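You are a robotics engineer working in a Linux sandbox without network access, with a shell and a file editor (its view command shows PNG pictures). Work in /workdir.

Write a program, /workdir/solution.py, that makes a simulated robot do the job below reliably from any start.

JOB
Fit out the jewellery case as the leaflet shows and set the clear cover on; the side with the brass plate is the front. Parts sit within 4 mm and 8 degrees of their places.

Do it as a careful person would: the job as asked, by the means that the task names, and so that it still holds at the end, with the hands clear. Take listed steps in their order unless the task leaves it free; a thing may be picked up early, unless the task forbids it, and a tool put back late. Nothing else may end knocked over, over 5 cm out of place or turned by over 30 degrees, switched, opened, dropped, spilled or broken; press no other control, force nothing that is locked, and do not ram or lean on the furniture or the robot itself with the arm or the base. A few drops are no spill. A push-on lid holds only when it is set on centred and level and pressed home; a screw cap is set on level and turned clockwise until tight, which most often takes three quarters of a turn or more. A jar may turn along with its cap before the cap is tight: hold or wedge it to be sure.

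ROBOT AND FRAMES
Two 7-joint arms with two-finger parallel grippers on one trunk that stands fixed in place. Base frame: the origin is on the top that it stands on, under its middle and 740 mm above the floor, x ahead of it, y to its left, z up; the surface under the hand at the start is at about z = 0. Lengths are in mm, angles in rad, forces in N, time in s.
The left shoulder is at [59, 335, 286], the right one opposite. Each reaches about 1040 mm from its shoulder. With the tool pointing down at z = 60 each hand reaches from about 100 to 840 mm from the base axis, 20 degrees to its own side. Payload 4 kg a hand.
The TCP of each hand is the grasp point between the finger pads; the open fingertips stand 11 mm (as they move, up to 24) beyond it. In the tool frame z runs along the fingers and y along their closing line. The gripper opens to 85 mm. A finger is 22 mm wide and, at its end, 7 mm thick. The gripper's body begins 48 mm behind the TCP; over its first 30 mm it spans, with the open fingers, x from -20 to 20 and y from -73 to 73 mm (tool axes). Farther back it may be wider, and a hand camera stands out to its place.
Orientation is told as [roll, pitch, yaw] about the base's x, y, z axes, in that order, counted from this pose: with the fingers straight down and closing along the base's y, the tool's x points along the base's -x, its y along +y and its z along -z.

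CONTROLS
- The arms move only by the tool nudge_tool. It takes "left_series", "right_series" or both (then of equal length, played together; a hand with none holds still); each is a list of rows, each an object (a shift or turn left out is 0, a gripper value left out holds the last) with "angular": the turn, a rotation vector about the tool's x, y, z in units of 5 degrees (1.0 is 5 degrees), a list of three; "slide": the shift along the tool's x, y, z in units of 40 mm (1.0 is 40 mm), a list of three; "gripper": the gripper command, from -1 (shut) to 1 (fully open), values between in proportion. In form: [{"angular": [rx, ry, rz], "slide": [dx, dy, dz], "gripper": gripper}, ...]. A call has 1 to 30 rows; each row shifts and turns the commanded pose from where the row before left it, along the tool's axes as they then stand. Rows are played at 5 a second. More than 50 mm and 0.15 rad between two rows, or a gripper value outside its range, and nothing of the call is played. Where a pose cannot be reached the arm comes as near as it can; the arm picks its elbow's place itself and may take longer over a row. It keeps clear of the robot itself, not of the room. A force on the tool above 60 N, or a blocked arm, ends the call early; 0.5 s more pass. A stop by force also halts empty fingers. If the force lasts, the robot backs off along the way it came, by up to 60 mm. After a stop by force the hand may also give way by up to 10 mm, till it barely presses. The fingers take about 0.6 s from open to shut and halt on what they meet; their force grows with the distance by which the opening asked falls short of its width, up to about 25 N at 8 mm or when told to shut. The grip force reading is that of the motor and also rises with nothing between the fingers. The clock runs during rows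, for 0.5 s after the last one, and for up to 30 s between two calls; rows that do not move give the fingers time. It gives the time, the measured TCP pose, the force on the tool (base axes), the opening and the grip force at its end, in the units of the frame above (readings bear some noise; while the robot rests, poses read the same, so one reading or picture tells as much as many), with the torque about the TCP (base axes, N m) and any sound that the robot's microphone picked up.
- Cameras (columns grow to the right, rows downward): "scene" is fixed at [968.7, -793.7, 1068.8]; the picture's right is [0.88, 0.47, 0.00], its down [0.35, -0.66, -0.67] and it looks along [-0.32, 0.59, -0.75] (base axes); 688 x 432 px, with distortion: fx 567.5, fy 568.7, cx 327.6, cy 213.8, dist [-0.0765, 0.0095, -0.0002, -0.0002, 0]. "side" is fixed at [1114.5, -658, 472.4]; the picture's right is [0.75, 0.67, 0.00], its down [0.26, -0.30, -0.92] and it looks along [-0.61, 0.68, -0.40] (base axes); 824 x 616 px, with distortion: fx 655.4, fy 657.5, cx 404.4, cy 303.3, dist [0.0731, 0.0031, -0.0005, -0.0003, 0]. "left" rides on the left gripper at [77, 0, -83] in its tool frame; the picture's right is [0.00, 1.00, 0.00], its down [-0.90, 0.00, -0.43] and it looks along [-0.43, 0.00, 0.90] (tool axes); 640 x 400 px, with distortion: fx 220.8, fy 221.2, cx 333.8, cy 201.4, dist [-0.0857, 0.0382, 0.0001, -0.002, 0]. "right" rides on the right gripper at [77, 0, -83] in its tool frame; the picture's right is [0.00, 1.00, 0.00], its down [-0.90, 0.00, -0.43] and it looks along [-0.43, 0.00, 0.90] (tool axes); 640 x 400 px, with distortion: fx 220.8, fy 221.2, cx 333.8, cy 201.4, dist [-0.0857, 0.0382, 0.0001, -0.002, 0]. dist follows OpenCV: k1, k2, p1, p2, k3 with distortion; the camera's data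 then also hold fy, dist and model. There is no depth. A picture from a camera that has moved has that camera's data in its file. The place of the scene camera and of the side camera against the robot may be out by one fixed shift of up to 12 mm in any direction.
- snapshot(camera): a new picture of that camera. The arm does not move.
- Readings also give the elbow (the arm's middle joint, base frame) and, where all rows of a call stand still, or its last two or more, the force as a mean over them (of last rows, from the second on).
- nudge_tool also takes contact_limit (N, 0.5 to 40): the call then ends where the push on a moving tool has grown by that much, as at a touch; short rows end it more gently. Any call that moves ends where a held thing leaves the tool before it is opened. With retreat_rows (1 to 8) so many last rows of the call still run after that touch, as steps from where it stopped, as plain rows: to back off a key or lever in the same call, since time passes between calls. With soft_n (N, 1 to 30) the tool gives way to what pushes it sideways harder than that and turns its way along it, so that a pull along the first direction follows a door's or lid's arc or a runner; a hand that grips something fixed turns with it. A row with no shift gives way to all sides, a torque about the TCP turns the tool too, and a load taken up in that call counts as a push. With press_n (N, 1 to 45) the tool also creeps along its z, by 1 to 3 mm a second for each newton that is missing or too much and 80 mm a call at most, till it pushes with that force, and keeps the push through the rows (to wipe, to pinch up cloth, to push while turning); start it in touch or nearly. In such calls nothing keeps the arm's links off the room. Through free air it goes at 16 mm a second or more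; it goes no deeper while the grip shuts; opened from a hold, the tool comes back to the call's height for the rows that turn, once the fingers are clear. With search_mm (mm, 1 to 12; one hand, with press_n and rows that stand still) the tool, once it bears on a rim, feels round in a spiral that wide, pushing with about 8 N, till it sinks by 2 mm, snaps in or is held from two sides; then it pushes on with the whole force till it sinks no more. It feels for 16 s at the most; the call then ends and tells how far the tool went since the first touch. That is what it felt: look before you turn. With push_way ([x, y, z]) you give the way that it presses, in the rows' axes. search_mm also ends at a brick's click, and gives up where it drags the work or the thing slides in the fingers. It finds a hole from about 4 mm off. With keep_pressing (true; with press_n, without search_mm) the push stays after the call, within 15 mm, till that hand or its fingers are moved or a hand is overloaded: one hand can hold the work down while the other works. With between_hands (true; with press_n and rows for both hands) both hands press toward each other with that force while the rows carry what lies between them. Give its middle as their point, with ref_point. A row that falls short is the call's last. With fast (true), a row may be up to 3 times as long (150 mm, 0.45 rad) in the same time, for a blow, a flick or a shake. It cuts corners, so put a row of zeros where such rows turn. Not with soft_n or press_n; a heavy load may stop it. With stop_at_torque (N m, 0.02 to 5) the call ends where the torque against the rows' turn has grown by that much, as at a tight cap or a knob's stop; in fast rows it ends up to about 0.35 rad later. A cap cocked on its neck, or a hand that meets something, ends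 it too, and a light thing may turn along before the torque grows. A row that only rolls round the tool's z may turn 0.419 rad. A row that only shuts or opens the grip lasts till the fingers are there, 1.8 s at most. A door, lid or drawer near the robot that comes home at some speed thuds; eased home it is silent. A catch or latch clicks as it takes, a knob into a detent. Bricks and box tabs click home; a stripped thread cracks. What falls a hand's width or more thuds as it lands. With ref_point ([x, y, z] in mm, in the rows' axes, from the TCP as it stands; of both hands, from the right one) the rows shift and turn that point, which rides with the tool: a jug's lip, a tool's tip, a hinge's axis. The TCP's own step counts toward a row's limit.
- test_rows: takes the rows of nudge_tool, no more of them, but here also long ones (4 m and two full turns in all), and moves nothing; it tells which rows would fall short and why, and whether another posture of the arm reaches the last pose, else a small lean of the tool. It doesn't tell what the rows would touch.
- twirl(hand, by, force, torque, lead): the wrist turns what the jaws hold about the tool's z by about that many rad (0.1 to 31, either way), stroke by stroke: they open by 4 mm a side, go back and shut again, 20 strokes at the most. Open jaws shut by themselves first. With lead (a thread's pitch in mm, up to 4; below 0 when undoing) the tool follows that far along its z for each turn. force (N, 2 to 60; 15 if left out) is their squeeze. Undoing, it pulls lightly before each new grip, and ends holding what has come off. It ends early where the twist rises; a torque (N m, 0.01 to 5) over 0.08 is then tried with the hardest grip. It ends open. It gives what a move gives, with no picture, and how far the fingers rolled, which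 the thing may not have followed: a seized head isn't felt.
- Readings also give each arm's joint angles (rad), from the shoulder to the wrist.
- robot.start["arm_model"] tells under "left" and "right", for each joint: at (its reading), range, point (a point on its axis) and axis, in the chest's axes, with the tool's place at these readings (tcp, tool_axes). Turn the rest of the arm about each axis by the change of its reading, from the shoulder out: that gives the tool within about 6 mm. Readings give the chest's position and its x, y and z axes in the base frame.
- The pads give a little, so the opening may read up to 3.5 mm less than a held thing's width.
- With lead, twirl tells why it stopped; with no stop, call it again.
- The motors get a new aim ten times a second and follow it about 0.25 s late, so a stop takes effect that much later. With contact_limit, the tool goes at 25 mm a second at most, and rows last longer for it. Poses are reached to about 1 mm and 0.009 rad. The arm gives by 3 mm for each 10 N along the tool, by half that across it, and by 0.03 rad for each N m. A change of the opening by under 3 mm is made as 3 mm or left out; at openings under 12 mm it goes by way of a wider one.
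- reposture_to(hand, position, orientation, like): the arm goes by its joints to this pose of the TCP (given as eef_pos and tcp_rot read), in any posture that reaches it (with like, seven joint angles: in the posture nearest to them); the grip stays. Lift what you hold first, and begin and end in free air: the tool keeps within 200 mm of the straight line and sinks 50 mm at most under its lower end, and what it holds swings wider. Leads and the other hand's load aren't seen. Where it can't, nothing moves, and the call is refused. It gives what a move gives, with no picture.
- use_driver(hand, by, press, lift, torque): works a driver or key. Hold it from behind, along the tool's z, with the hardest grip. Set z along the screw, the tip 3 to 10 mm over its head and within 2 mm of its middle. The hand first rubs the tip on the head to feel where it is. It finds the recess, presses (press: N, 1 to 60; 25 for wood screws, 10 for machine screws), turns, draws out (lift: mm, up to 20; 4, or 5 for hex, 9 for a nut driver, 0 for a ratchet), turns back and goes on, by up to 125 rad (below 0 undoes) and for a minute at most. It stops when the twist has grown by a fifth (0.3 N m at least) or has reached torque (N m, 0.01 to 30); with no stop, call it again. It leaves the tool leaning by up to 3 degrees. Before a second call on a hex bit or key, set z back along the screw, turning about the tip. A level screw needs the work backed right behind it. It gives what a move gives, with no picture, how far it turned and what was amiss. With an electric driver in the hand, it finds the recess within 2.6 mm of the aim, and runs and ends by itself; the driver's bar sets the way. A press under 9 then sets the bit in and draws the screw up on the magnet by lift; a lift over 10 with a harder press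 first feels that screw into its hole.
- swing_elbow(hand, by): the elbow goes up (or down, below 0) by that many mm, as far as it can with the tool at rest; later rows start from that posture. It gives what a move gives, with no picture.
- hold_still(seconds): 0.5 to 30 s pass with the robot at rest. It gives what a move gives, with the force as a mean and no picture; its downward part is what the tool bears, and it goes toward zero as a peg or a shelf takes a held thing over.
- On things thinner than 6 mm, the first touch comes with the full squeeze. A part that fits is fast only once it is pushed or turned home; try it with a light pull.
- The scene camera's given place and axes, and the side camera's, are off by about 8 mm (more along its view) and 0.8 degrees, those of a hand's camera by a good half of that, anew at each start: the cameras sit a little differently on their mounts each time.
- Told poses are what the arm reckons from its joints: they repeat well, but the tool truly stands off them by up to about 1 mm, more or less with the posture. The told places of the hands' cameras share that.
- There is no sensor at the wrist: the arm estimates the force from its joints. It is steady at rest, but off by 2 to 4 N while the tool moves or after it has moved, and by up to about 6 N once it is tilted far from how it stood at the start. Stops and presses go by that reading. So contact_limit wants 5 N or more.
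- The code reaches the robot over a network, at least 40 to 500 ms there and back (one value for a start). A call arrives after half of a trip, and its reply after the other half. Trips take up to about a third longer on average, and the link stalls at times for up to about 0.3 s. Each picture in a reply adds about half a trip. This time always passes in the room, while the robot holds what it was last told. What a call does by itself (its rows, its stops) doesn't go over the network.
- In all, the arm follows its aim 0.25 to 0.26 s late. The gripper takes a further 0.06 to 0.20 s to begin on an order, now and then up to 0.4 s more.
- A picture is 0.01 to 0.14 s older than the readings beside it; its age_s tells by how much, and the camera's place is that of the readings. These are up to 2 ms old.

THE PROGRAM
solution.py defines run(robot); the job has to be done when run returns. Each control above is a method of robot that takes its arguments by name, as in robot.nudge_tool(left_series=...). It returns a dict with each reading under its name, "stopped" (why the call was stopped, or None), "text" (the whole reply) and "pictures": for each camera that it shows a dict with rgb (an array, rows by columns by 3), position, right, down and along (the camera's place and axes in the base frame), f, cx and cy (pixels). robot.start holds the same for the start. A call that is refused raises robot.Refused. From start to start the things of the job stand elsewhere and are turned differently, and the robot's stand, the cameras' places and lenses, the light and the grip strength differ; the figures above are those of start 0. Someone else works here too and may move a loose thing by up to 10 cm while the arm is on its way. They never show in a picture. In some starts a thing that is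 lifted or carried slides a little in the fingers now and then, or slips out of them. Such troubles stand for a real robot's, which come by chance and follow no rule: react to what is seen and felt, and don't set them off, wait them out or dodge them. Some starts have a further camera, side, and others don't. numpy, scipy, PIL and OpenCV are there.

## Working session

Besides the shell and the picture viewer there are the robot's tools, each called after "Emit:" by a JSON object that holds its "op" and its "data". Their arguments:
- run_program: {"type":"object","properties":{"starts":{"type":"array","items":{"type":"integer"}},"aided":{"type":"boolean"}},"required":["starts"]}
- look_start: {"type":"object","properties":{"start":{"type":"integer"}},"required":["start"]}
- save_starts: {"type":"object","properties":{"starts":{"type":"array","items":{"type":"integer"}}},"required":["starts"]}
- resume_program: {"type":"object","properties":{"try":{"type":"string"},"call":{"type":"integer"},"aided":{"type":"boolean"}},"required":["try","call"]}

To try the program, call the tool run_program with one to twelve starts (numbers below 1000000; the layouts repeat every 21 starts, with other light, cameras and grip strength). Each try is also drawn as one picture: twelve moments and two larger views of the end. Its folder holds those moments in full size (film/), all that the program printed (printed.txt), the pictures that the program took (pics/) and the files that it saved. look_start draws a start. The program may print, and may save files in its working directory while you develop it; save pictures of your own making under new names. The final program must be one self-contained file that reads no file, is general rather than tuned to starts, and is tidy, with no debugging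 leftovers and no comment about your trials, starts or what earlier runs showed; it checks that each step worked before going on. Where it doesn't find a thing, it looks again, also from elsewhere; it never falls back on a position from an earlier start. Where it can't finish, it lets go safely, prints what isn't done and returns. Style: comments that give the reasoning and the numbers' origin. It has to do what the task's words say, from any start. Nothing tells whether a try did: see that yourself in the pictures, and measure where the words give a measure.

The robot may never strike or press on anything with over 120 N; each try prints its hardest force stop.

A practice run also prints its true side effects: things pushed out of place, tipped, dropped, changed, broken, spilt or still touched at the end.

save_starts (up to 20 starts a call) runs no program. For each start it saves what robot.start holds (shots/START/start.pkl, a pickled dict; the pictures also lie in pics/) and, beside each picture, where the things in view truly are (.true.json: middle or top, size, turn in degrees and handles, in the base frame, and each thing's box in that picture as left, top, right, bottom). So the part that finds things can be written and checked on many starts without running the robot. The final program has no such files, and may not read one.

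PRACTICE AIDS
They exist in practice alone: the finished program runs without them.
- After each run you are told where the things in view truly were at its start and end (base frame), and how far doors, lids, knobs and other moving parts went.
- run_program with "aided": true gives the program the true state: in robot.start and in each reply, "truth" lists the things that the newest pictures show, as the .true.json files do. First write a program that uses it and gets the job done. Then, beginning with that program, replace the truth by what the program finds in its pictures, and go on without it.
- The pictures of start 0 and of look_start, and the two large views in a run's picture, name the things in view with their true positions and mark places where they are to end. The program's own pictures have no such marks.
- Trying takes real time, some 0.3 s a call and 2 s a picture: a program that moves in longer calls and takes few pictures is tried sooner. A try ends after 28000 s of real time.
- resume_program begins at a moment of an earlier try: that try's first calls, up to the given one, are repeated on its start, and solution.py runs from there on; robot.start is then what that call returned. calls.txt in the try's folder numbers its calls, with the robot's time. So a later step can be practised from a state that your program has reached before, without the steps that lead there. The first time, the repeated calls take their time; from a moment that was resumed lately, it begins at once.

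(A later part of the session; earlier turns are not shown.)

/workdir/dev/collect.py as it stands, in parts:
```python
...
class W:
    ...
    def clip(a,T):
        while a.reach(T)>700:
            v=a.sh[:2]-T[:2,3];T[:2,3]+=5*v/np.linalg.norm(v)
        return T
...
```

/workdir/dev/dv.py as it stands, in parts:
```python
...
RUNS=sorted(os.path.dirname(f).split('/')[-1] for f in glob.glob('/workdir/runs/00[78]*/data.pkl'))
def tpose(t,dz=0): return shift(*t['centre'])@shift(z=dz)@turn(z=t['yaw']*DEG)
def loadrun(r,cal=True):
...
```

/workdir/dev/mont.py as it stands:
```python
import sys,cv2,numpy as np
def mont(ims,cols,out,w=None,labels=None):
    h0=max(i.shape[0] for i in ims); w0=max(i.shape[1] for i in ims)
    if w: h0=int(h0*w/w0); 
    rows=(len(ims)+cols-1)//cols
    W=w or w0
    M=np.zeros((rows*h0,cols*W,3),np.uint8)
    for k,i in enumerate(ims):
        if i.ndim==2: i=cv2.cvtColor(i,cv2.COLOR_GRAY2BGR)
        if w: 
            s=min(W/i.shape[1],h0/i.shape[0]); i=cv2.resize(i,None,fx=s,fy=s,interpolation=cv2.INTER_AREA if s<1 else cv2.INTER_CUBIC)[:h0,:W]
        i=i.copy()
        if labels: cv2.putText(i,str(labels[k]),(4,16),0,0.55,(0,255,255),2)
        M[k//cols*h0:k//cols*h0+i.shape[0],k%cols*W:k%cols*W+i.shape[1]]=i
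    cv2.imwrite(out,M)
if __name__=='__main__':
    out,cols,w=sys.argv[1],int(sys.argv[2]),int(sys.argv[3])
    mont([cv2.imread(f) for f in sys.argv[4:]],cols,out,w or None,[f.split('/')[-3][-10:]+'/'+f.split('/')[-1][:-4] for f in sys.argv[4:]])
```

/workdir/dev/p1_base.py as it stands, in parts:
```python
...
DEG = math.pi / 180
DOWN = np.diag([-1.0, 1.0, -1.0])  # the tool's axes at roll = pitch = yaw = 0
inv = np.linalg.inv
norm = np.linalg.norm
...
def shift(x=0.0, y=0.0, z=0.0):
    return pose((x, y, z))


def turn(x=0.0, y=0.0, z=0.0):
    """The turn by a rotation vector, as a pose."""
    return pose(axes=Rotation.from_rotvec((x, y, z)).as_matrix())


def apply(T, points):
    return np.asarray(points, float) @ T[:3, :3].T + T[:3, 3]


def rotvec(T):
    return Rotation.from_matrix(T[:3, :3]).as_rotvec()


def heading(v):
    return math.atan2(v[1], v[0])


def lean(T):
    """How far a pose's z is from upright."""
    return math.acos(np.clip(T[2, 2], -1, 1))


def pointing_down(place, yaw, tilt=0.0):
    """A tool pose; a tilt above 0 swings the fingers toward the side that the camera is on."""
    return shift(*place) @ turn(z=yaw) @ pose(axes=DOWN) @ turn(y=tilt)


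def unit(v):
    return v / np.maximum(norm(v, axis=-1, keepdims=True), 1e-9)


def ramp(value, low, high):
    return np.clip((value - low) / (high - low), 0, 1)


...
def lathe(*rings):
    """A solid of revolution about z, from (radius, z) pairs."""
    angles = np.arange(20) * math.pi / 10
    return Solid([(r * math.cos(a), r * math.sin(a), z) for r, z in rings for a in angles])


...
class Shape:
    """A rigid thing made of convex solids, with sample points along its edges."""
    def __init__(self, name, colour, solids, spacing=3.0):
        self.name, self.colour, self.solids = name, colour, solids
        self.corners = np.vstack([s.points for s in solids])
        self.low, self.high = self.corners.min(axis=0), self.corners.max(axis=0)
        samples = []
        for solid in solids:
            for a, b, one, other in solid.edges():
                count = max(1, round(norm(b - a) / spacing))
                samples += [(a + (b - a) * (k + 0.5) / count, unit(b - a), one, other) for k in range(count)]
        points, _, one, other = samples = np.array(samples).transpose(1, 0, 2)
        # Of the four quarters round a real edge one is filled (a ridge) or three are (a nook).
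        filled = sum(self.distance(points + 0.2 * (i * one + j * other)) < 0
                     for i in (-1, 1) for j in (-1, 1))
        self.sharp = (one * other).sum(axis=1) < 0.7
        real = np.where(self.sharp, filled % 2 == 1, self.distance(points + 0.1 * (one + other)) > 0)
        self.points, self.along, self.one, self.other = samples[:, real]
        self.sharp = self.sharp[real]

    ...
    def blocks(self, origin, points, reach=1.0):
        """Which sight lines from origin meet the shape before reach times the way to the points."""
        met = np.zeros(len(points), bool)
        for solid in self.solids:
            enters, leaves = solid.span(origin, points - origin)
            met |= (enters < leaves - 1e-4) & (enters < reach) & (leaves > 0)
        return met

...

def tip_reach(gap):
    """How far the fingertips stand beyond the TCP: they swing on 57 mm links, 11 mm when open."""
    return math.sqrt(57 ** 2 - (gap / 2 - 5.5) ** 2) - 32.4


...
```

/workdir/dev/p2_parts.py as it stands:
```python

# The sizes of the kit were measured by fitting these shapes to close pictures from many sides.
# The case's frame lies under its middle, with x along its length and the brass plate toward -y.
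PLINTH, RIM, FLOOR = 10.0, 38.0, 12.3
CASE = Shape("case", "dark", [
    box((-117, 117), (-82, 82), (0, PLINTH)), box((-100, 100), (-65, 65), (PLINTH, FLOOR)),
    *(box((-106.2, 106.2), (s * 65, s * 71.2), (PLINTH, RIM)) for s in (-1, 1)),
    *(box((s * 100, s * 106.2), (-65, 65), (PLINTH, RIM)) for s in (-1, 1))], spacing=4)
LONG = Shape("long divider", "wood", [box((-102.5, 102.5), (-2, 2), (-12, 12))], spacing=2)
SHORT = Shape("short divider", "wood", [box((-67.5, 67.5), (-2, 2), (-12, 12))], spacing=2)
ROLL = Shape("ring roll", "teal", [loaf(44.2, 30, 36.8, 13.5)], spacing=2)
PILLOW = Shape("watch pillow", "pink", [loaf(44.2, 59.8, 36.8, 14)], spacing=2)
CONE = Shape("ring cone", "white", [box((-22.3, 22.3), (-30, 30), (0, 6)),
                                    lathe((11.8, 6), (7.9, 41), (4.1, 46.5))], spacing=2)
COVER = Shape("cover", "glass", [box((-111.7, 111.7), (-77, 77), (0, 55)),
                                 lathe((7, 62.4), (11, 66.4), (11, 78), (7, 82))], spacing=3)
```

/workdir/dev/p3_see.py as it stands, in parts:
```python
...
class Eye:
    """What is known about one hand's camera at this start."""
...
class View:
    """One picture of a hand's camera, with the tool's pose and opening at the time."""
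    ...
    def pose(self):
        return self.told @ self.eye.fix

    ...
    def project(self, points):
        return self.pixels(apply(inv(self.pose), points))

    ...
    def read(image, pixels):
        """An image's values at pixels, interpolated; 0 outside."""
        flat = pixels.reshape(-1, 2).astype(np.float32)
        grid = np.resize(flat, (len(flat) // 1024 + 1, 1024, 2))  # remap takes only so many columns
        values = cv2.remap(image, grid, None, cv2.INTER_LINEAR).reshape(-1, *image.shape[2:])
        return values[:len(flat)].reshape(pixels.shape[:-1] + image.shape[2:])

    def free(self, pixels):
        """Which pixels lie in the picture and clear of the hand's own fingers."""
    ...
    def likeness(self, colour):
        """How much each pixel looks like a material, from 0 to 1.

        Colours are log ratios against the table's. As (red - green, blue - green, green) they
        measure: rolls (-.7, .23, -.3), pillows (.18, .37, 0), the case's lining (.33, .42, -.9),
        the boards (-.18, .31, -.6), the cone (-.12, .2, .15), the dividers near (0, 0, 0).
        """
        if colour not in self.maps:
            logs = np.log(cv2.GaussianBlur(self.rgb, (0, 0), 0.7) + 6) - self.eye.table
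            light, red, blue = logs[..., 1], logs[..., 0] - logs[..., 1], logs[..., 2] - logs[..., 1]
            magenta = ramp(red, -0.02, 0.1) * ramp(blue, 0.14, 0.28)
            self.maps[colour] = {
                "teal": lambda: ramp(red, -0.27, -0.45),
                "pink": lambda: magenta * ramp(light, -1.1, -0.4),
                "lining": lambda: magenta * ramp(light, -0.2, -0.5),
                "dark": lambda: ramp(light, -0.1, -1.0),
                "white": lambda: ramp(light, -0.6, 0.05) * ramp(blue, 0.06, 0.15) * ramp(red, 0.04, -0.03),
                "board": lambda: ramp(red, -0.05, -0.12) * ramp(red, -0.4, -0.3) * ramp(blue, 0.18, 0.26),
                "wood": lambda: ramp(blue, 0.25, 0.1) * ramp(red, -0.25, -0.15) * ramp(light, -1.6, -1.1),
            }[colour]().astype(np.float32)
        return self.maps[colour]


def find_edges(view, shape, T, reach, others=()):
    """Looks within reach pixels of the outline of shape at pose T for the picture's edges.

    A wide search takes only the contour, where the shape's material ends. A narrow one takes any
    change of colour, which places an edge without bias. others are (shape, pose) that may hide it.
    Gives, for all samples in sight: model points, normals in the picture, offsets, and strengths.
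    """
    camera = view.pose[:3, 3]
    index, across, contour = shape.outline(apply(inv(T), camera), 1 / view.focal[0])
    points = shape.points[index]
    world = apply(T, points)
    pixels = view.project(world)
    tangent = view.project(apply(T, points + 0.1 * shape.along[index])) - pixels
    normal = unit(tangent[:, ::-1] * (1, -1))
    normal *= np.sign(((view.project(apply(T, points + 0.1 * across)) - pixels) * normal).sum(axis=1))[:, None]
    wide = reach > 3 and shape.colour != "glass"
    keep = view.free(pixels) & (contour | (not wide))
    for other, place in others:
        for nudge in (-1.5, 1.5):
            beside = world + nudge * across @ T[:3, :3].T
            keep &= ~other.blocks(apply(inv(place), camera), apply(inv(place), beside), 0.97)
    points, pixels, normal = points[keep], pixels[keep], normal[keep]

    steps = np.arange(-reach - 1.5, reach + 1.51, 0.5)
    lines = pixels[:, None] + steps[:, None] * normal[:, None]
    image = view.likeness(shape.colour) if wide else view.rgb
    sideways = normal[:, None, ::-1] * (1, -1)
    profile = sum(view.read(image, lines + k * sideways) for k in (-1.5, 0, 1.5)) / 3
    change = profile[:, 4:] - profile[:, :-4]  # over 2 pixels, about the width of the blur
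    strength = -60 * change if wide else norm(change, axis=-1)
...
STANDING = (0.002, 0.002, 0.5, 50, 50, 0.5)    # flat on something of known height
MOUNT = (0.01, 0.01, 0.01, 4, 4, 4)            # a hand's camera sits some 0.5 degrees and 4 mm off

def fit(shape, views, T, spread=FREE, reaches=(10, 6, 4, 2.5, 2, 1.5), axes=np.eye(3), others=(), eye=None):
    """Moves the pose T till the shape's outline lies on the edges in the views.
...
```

View /workdir/v/a.png

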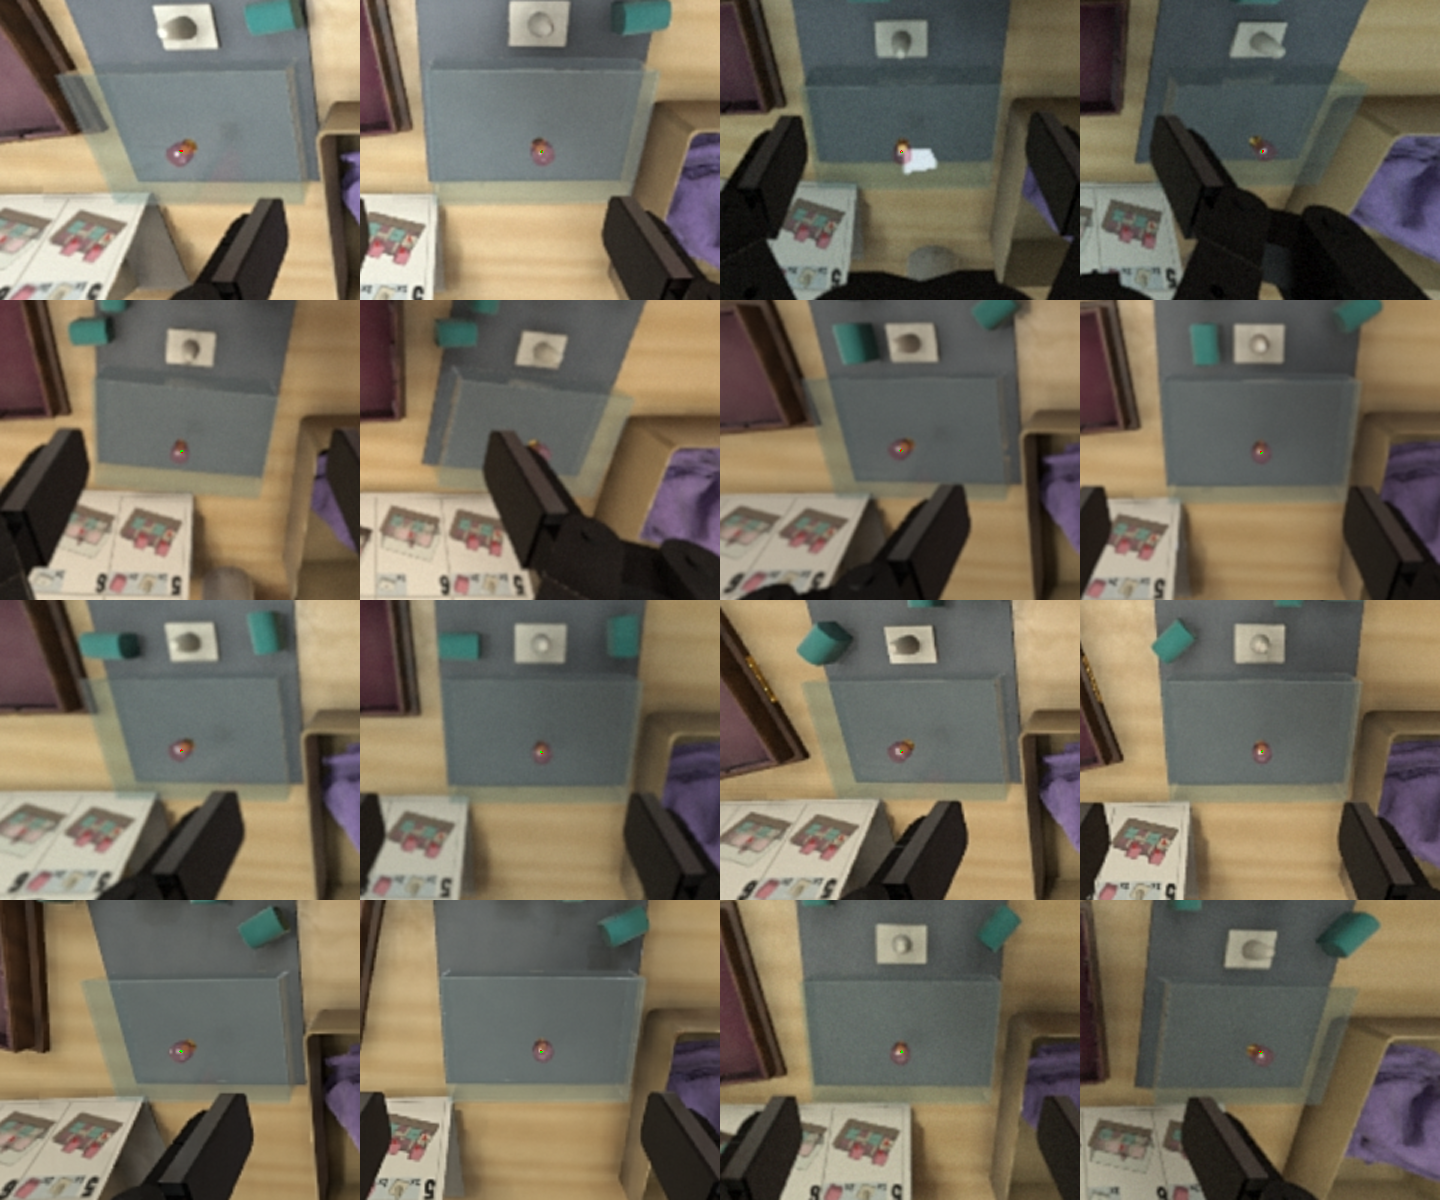

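```bash
cd /workdir/dev && python3 - <<'E'
s=open('p3_see.py').read()
s=s.replace('''                "lining": lambda: magenta * ramp(light, -0.2, -0.5),
''','''                "mauve": lambda: magenta,
''')
s=s.replace("MOUNT = (0.01, 0.01, 0.01, 4, 4, 4)            # a hand's camera sits some 0.5 degrees and 4 mm off","MOUNT = (0.01, 0.01, 0.01, 4, 4, 8)            # a hand's camera: 0.5 degrees and 4 mm, more along its view")
open('p3_see.py','w').write(s)
s=open('p2_parts.py').read()
a=s.index('COVER =')
s=s[:a]+'''KNOB = Shape("knob", "mauve", [lathe((7, 62.4), (11, 66.4), (11, 78), (7, 82))], spacing=2)
COVER = Shape("cover", "glass", [box((-111.7, 111.7), (-77, 77), (0, 55)), *KNOB.solids], spacing=3)
'''
open('p2_parts.py','w').write(s)
E
cat > p4_find.py <<'E'


# ---------------------------------------------------------------------------- finding things

CELL = 2.0                            # the grain of maps from above
BENCH = (230, 820, -560, 720)         # x and y bounds of all that the hands can get at
BOARD = 6.0                           # the thickness of the two boards
LEANING = (0.2, 0.2, 0.5, 50, 50, 5)  # on a board, on the table, or across a board's edge

# Heights between which a thing is solid over its footprint, be it on the table or on a board.
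LEVELS = {CASE: (14, 35), LONG: (9, 16, 23), SHORT: (9, 16, 23), ROLL: (10, 26), PILLOW: (10, 26),
          CONE: (9,), KNOB: (75,)}


def round_about(place, radius):
    return place[0] - radius, place[0] + radius, place[1] - radius, place[1] + radius


def map_from_above(views, colour, levels, region):
    """For each cell of a region, how much all the levels over it look like a material."""
    x, y = np.meshgrid(np.arange(*region[:2], CELL), np.arange(*region[2:], CELL))
    total, count = np.zeros(x.shape, np.float32), np.zeros(x.shape, np.float32)
    for view in views:
        pixels = view.project(np.stack([np.stack([x, y, 0 * x + z], axis=-1) for z in levels]))
        seen = view.free(pixels).all(axis=0)
        total += seen * view.read(view.likeness(colour), pixels).min(axis=0)
        count += seen
    return x, y, total / np.maximum(count, 1)


def footprints(shape, views, region, most):
    """Up to most places (x, y, yaw) where the map from above matches a shape's footprint."""
    x, y, likeness = map_from_above(views, shape.colour, LEVELS[shape], region)
    size = norm(shape.high[:2])
    level = {CASE: 30, CONE: 3, KNOB: 72}.get(shape, -5)
    steps = np.arange(-(size // CELL) - 6, size // CELL + 7) * CELL
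    grid = np.stack([*np.meshgrid(steps, steps), np.full((len(steps),) * 2, level)], axis=-1)
    yaws = np.arange(0, math.pi, 5 / size)
    match = []
    for yaw in yaws:
        distance = shape.distance(apply(turn(z=-yaw), grid))
        inside, around = distance < 0.5, (distance > 5) & (distance < 11)
        if shape is CASE:  # its inside is as dark as its walls, and so is the plinth
            inside, around = abs(distance) < 3, abs(CASE.solids[0].distance(apply(turn(z=-yaw), grid) * (1, 1, 0.2)) - 14) < 5
        match.append(cv2.filter2D(likeness, -1, (inside / inside.sum() - around / around.sum()).astype(np.float32)))
    best, which = np.max(match, axis=0), np.argmax(match, axis=0)
    places = []
    while len(places) < most and best.max() > 0.15:
        k = np.unravel_index(best.argmax(), best.shape)
        places.append((x[k], y[k], yaws[which[k]]))
        local = apply(inv(shift(x[k], y[k]) @ turn(z=yaws[which[k]])), np.stack([x, y, 0 * x], axis=-1))
        best[(abs(local[..., :2]) < shape.high[:2] + 10).all(axis=-1)] = 0
    return places


def nearest_views(views, place, count):
    """The views that show a place, the closest first."""
    ring = np.add(place, [(0, 0, 0), (10, 10, 0), (10, -10, 0), (-10, 10, 0), (-10, -10, 0)])
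    showing = [view for view in views if view.free(view.project(ring)).sum() >= 3]
    return sorted(showing, key=lambda view: norm(view.pose[:3, 3] - place))[:count]


def filled(shape, views, T, others=()):
    """How much the inside of a shape's contour has the colour of its material."""
    values = [0.0]
    for view in views:
        points, normal, _, _ = find_edges(view, shape, T, 3.1, others)
        values.extend(view.read(view.likeness(shape.colour), view.project(apply(T, points)) - 1.5 * normal))
    return float(np.mean(values))


def resting(shape, attitude, x, y, yaw, level):
    """The pose in which a shape, turned by attitude, lies on a level with its middle over x, y."""
    corners = apply(attitude, shape.corners)
    middle = (corners.min(axis=0) + corners.max(axis=0)) / 2
    return shift(x, y, level) @ turn(z=yaw) @ shift(-middle[0], -middle[1], -corners[:, 2].min()) @ attitude


def fit_cover(views, T, others=()):
    """The knob gives the cover's place; its turn is the one that the faint edges agree with best."""
    T, _ = fit(KNOB, views, T, (0.002, 0.002, 0.002, 50, 50, 3), (8, 5, 3, 2), others=others)
    yaws = np.arange(0, math.pi, 2 * DEG)
    merits = [sum(ramp(find_edges(view, COVER, T @ turn(z=yaw), 2.5)[3], 2, 8).sum() for view in views) for yaw in yaws]
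    T, support = fit(COVER, views, T @ turn(z=yaws[np.argmax(merits)]), (0.002, 0.002, 0.1, 5, 5, 1),
                     (3, 2.5, 2, 1.5), others=others)
    return T, min(1.0, 1.6 * support) * min(1.0, 2 * filled(KNOB, views, T, others))


def fit_at(shape, views, x, y, yaw, others=()):
    """Fits a thing that lies about x, y in whichever way; gives its pose and a merit up to 1."""
    if shape is COVER:
        return fit_cover(views, shift(x, y, BOARD), others)
    tries = [(np.eye(4), yaw)]
    if shape in (ROLL, PILLOW, CONE):
        tries += [(np.eye(4), yaw + k * math.pi / 4) for k in (1, 2, 3)]
    if shape in (ROLL, PILLOW):
        tries += [(attitude, yaw + k * math.pi / 4) for k in range(8)
                  for attitude in (turn(x=math.pi / 2), turn(y=math.pi / 2))]
    results = []
    for attitude, yaw in tries:
        T = resting(shape, attitude, x, y, yaw, 0 if shape is CASE else BOARD - 1)
        T, _ = fit(shape, views, T, STANDING, (12, 8, 5), others=others)
        T, support = fit(shape, views, T, STANDING if shape is CASE else LEANING, (4, 2.5, 2, 1.5), others=others)
        results.append((T, support * min(1.0, 1.3 * filled(shape, views, T, others))))
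        if results[-1][1] > 0.85:
            break
    return max(results, key=lambda result: result[1])


def search(shape, views, region, most, others=()):
    """Up to most (pose, merit) of a shape in a region, the best first."""
    results = []
    for x, y, yaw in footprints(KNOB if shape is COVER else shape, views, region, most + 2):
        near = nearest_views(views, (x, y, 75 if shape is COVER else 20), 3)
        if near:
            results.append(fit_at(shape, near, x, y, yaw, others))
    results.sort(key=lambda result: -result[1])
    return results
E
cat > t13.py <<'E'
from dv import *
NM={'jewellery case':(CASE,-19),'long divider':(LONG,0),'short divider':(SHORT,0),'ring roll':(ROLL,0),'watch pillow':(PILLOW,0),'ring cone':(CONE,-24),'case cover':(COVER,-41)}
for r in RUNS[int(sys.argv[1]):int(sys.argv[2])]:
    V,eyes,tr=loadrun(r);vs=V[:4]
    for n,(sh,dz) in NM.items():
        ts=[t for t in tr if t['name']==n];t0=time.time()
        res=search(sh,vs,BENCH,len(ts));o=[]
        for T,m in res:
            t=min(ts,key=lambda t:norm(tpose(t,dz)[:3,3]-T[:3,3]));d=T[:3,3]-tpose(t,dz)[:3,3];dy=(heading(T[:,0])/DEG-t['yaw']+90)%180-90
            o.append(f"{m:.2f}:"+(f"d{norm(d):.1f} y{dy:.0f} t{lean(T)/DEG:.0f}/{t['tilt']}" if norm(d)<25 else f"X{T[:2,3].round()}"))
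        print(r[4:],n[-8:],len(ts),f'{time.time()-t0:.1f}s',' | '.join(o),flush=True)
E
(python3 t13.py 0 2 > /tmp/a.txt &  python3 t13.py 2 4 > /tmp/b.txt; wait); cat /tmp/a.txt /tmp/b.txt
```

```text
start3 ery case 1 2.9s 0.55:d2.6 y0 t0/0 | 0.37:X[ 391. -295.] | 0.29:X[559. 422.]
start3  divider 1 1.1s 0.61:X[633. 481.] | 0.55:X[699. -96.] | 0.41:X[739.  14.]
start3  divider 3 0.9s 0.79:d6.7 y-1 t8/0 | 0.75:d3.9 y-0 t2/0 | 0.74:d4.2 y-1 t5/0 | 0.58:X[699. -95.] | 0.47:X[737. -21.]
start3 ing roll 4 6.3s 0.56:d1.9 y-24 t79/0 | 0.54:d2.7 y2 t5/0 | 0.47:d14.7 y-89 t4/90 | 0.46:d2.8 y1 t1/0 | 0.41:X[681.  -6.] | 0.38:d10.9 y-21 t83/0
start3 h pillow 2 1.9s 0.58:d12.3 y19 t79/0 | 0.53:d18.6 y90 t88/0
start3 ing cone 1 1.2s 0.76:d3.4 y-0 t1/0 | 0.49:X[354.  53.] | 0.41:X[361. 422.]
start3 se cover 1 1.3s 0.68:X[ 287. -505.] | 0.68:X[638. 532.] | 0.45:X[337.  70.]
start4 ery case 1 2.6s 0.67:d1.4 y0 t0/0 | 0.38:X[326. 524.] | 0.23:X[ 494. -133.]
start4  divider 1 1.0s 0.46:X[ 740. -463.] | 0.43:X[460. 281.] | 0.17:X[730. 542.]
start4  divider 3 0.9s 0.87:d1.8 y0 t1/0 | 0.85:d1.5 y0 t1/0 | 0.81:d2.5 y0 t5/0 | 0.65:X[340. 231.] | 0.60:X[ 503. -404.]
start4 ing roll 4 5.3s 0.72:d1.2 y-4 t5/0 | 0.62:d3.0 y1 t6/14 | 0.54:d0.6 y2 t1/0 | 0.41:d4.1 y-9 t100/0 | 0.38:d13.3 y86 t88/0 | 0.28:d9.6 y87 t83/0
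start4 h pillow 2 3.7s 0.52:d1.3 y-0 t1/0 | 0.52:d1.3 y-0 t1/0 | 0.48:d1.4 y0 t2/0
start4 ing cone 1 1.0s 0.74:d1.5 y-0 t1/0 | 0.69:X[230. 193.] | 0.47:X[ 246. -182.]
start4 se cover 1 0.9s 0.78:X[ 241. -129.] | 0.44:X[280. 157.] | 0.30:X[234.  53.]
start42 ery case 1 2.7s 0.74:d1.0 y-0 t0/0 | 0.36:X[326. 492.] | 0.20:X[ 532. -268.]
start42  divider 1 1.0s 0.95:d6.5 y1 t16/0 | 0.47:X[ 788. -555.] | 0.39:X[781. 704.]
start42  divider 3 0.9s 0.84:X[348. 229.] | 0.76:X[348. 300.] | 0.70:d1.8 y-0 t11/0 | 0.64:d6.5 y-0 t4/0 | 0.63:d2.6 y1 t4/0
start42 ing roll 4 6.2s 0.74:d3.0 y1 t2/0 | 0.69:d3.8 y77 t93/0 | 0.68:d1.3 y-1 t0/0 | 0.67:d3.4 y-2 t4/0 | 0.56:d4.7 y69 t84/0 | 0.51:d1.5 y40 t81/0
start42 h pillow 2 4.2s 0.69:d2.6 y-1 t5/13 | 0.65:d1.4 y-1 t1/0 | 0.65:d1.4 y-0 t1/0 | 0.37:X[ 285. -538.]
start42 ing cone 1 0.9s 0.93:d3.5 y-0 t1/0 | 0.67:X[263. 118.] | 0.65:X[261.  59.]
start42 se cover 1 1.3s 0.78:X[ 237. -199.] | 0.56:X[ 233. -229.] | 0.44:X[234.  -8.]
start47 ery case 1 2.5s 0.54:d1.4 y-1 t0/0 | 0.35:X[ 425. -331.] | 0.16:X[568.  65.]
start47  divider 1 1.0s 0.68:X[702. -84.] | 0.32:X[ 782. -426.] | 0.32:X[ 782. -560.]
start47  divider 3 0.8s 0.82:d4.2 y0 t1/0 | 0.74:X[222. 439.] | 0.70:d4.0 y2 t3/0 | 0.69:d1.9 y-0 t5/0 | 0.64:X[ 702. -119.]
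start47 ing roll 4 3.6s 0.85:d1.2 y1 t2/0 | 0.80:d1.9 y0 t2/0 | 0.59:d3.4 y-1 t12/12 | 0.51:d2.4 y-2 t6/0
start47 h pillow 2 3.9s 0.83:d1.9 y1 t2/0 | 0.71:d7.0 y1 t3/0 | 0.23:X[305. 398.] | 0.19:X[ 322. -440.]
start47 ing cone 1 1.0s 0.88:d1.3 y-0 t1/0 | 0.46:X[355. 304.] | 0.39:X[371.  64.]
start47 se cover 1 2.1s 0.65:X[350.  89.] | 0.53:X[333. 413.] | 0.51:X[344.  56.]
```

```bash
cd /workdir/dev && python3 - <<'E'
s=open('p3_see.py').read()
s=s.replace('''    for other, place in others:
        for nudge in (-1.5, 1.5):
            beside = world + nudge * across @ T[:3, :3].T
            keep &= ~other.blocks(apply(inv(place), camera), apply(inv(place), beside), 0.97)
''','''    for other in others:
        if other.near_sight(camera, apply(T, shape.middle), shape.radius):
            back = inv(other.T)
            for nudge in (-1.5, 1.5):
                beside = world + nudge * across @ T[:3, :3].T
                keep &= ~other.shape.blocks(apply(back, camera), apply(back, beside), 0.97)
''').replace("others are (shape, pose) that may hide it.","others are things that may hide it.")
open('p3_see.py','w').write(s)
s=open('p1_base.py').read()
s=s.replace('''        samples = []
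        for solid in solids:''','''        self.middle, self.radius = (self.low + self.high) / 2, norm(self.high - self.low) / 2
        samples = []
        for solid in solids:''')
s=s.replace('''def tip_reach(gap):''','''class Thing:
    """A shape at a pose."""

    def __init__(self, shape, T):
        self.shape, self.T = shape, T

    @property
    def middle(self):
        return apply(self.T, self.shape.middle)

    def distance(self, points):
        return self.shape.distance(apply(inv(self.T), points))

    def near_sight(self, origin, target, radius):
        """Whether it comes within radius of the straight line from origin to target."""
        way = target - origin
        along = np.clip((self.middle - origin) @ way / max(way @ way, 1e-9), 0, 1)
        return norm(origin + along * way - self.middle) < radius + self.shape.radius


def tip_reach(gap):''')
open('p1_base.py','w').write(s)
E
cat > p5_arm.py <<'E'


# --------------------------------------------------------------------------------------- arms

class Trouble(Exception):
    """A step did not work; the job looks again and tries anew."""


class Arm:
    """One arm. Rows add up on the commanded pose, which no reply tells, so it is tracked in aim."""

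    WRIST = 309.5  # from the TCP back to where the wrist's axes meet, by robot.start["arm_model"]
    REACH = 722.0  # from the shoulder to that point; the arm is straight at 735

    def __init__(self, robot, side, readings):
        self.robot, self.side, self.readings, self.eye = robot, side, readings, Eye()
        model = robot.start["arm_model"][side]
        self.shoulder = np.add(model["point"][1], robot.start["chest position"])
        self.roll_sign = -np.sign(np.dot(model["axis"][6], model["tool_axes"][2]))
        self.aim = self.tool
        self.home = pointing_down((400, math.copysign(540, self.shoulder[1]), 320), math.pi)

    def read(self, name):
        return np.array(self.readings[f"{self.side}_{name}"], float)

    @property
    def tool(self):
        return pose(self.read("eef_pos"), Rotation.from_euler("xyz", self.read("tcp_rot")).as_matrix() @ DOWN)

    @property
    def gap(self):
        return float(self.read("finger_gap"))

    def look(self):
        return View(self.robot.snapshot(camera=self.side)["pictures"][self.side], self.eye, self.tool, self.gap)

    def bearing(self, place):
        return heading(place[:2] - self.shoulder[:2])

    def stretch(self, T):
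        return norm(T[:3, 3] - self.WRIST * T[:3, 2] - self.shoulder)

    def twist(self, T):
        """How far the camera's side is from facing away from the shoulder; the wrist ends near pi."""
        side = np.cross(T[:3, 1], (0, 0, -1))
        return abs((heading(side) - self.bearing(T[:3, 3]) + math.pi) % (2 * math.pi) - math.pi)

    def within_reach(self, T):
        """The pose, drawn toward the shoulder as far as needed."""
        while self.stretch(T) > self.REACH - 10:
            T = shift(*5 * unit(self.shoulder[:2] - T[:2, 3])) @ T
        return T

    def play(self, rows, **options):
        """Plays rows; gives why they were stopped, or None."""
        for k in range(0, len(rows), 30):
            self.readings.update(self.robot.nudge_tool(**{f"{self.side}_series": rows[k:k + 30]}, **options))
            if self.readings["stopped"]:
                self.aim = self.tool
                return self.readings["stopped"]
        return None

    def move(self, *goals, step=45.0, **options):
        """Goes straight from goal to goal in rows of step mm; gives why it was stopped, or None."""
        rows, roll = [], self.read("joint angles")[6]
        for goal in goals:
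            start = self.aim
            change = goal @ inv(start)
            yaw = math.atan2(change[1, 0] - change[0, 1], change[0, 0] + change[1, 1])
            # Of the ways round, take the one that leaves the last joint nearest to its middle.
            swung = self.bearing(goal[:3, 3]) - self.bearing(start[:3, 3])
            yaw = min((yaw + k * 2 * math.pi for k in (-1, 0, 1)), key=lambda a: abs(roll + self.roll_sign * (a - swung)))
            roll += self.roll_sign * (yaw - swung)
            rest, way = rotvec(inv(start) @ turn(z=-yaw) @ goal), goal[:3, 3] - start[:3, 3]
            count = math.ceil(max(norm(way) / step, (abs(yaw) + norm(rest)) / min(0.145, step / 100), 0.5))
            for t in np.linspace(0, 1, count + 1)[1:]:
                aim = pose(start[:3, 3] + t * way, (turn(z=t * yaw) @ start @ turn(*t * rest))[:3, :3])
                row = inv(self.aim) @ aim
                rows.append({"slide": (row[:3, 3] / 40).tolist(), "angular": (rotvec(row) / (5 * DEG)).tolist()})
                self.aim = aim
        return self.play(rows, **options)

    def go(self, *goals, **options):
        """A move through free air: any stop is a trouble."""
        stopped = self.move(*goals, **options)
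        if stopped:
            raise Trouble(f"the {self.side} arm was stopped: {stopped}")
        # An elbow that has sunk to the side could sweep the leaflet.
        along = unit(self.aim[:3, 3] - self.WRIST * self.aim[:3, 2] - self.shoulder)
        out = self.read("elbow") - self.shoulder
        out -= along * (out @ along)
        sunk = norm(out) * norm(along[:2]) - out[2]
        if sunk > 0.25 * norm(out):
            self.readings.update(self.robot.swing_elbow(hand=self.side, by=float(sunk)))

    def set_gap(self, gap):
        """Asks for an opening (0 for a full squeeze) and waits till the fingers rest."""
        self.play([{"gripper": min(1.0, gap / 42.5 - 1)}, {}, {}])
        return self.gap
E
cat > p6_job.py <<'E'


# ------------------------------------------------------------------------------------ the job

class Job:
    def __init__(self, robot):
        readings = dict(robot.start)
        self.left, self.right = self.arms = [Arm(robot, side, readings) for side in ("left", "right")]
        self.views = []

    def survey(self):
        """Pictures of the whole bench, from above the leaflet's top."""
        views = []
        for arm, inner, outer in ((self.right, -40, -310), (self.left, 180, 450)):
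            arm.go(shift(z=max(0, 310 - arm.aim[2, 3])) @ arm.aim)
            for x, y in ((430, inner), (590, inner), (590, outer), (430, outer)):
                arm.go(arm.within_reach(pointing_down((x, y, 310), math.pi)))
                views.append(arm.look())
            arm.go(arm.home)
        return views

    def calibrate(self, arm, views):
        """Finds how a hand's camera sits on its mount, by looking at the case from all round."""
        T = self.case.T
        views = [view for view in views if view.eye is arm.eye]
        out = arm.bearing(T[:3, 3])
        poses = [pointing_down((*T[:2, 3], z), out + twist * DEG) for twist, z in ((180, 170), (70, 120), (290, 120))]
        for side in (-1, 1):
            normal = side * T[:3, 1]
            if normal[0] > -0.5:  # the side toward the robot may be close to the leaflet
                twist = np.clip((heading(normal) - out + math.pi) % (2 * math.pi), 70 * DEG, 290 * DEG)
                T_ = pointing_down((*T[:2, 3] + 190 * normal[:2], 120), out + twist) @ shift(x=-77)
                poses.append(T_)
        poses.sort(key=lambda T: (heading(-T[:, 0]) - out) % (2 * math.pi))
        arm.go(arm.within_reach(pointing_down((*T[:2, 3], 310), out + math.pi)))
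        for goal in poses:
            arm.go(arm.within_reach(goal))
            views.append(arm.look())
        arm.go(shift(z=310 - arm.aim[2, 3]) @ arm.within_reach(shift(z=310 - arm.aim[2, 3]) @ arm.aim) @ shift() if False else arm.within_reach(shift(z=310 - arm.aim[2, 3]) @ arm.aim), arm.home)
        return views[-len(poses):]
E
cat > collect2.py <<'E'
import glob,pickle
exec(''.join(open(f).read() for f in sorted(glob.glob('/workdir/dev/p[0-9]_*.py'))))
def run(robot):
    pics=[];log=[]
    class Rec:
        start=robot.start
        def nudge_tool(s,**k):
            r=robot.nudge_tool(**k);h='left' if 'left_series' in k else 'right';log.append(f"{h} {r[h+'_eef_pos']} q {r[h+'_joint angles']} el {r[h+'_elbow']} {r['stopped']}");return r
        def swing_elbow(s,**k):
            r=robot.swing_elbow(**k);log.append(f"SWING {k} {r[k['hand']+'_elbow']}");return r
        def snapshot(s,camera):
            r=robot.snapshot(camera=camera);a=job.left if camera=='left' else job.right
            pics.append(dict(r['pictures'][camera],tool=a.tool,gap=a.gap,hand=camera,tag='survey' if len(pics)<8 else 'case'));return r
    job=Job(Rec());views=job.survey()
    tr=robot.start['truth'];t=[t for t in tr if t['name']=='jewellery case'][0]
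    job.case=Thing(CASE,shift(*t['centre'][:2],0)@turn(z=t['yaw']*DEG))
    for a in job.arms: job.calibrate(a,views)
    open('log.txt','w').write('\n'.join(log))
    pickle.dump(dict(pics=pics,truth=tr),open('data.pkl','wb'))
E
cat > ../solution.py <<'E'
import sys
sys.path.insert(0,'/workdir/dev')
from collect2 import run
E
```

```text
(no output)
```

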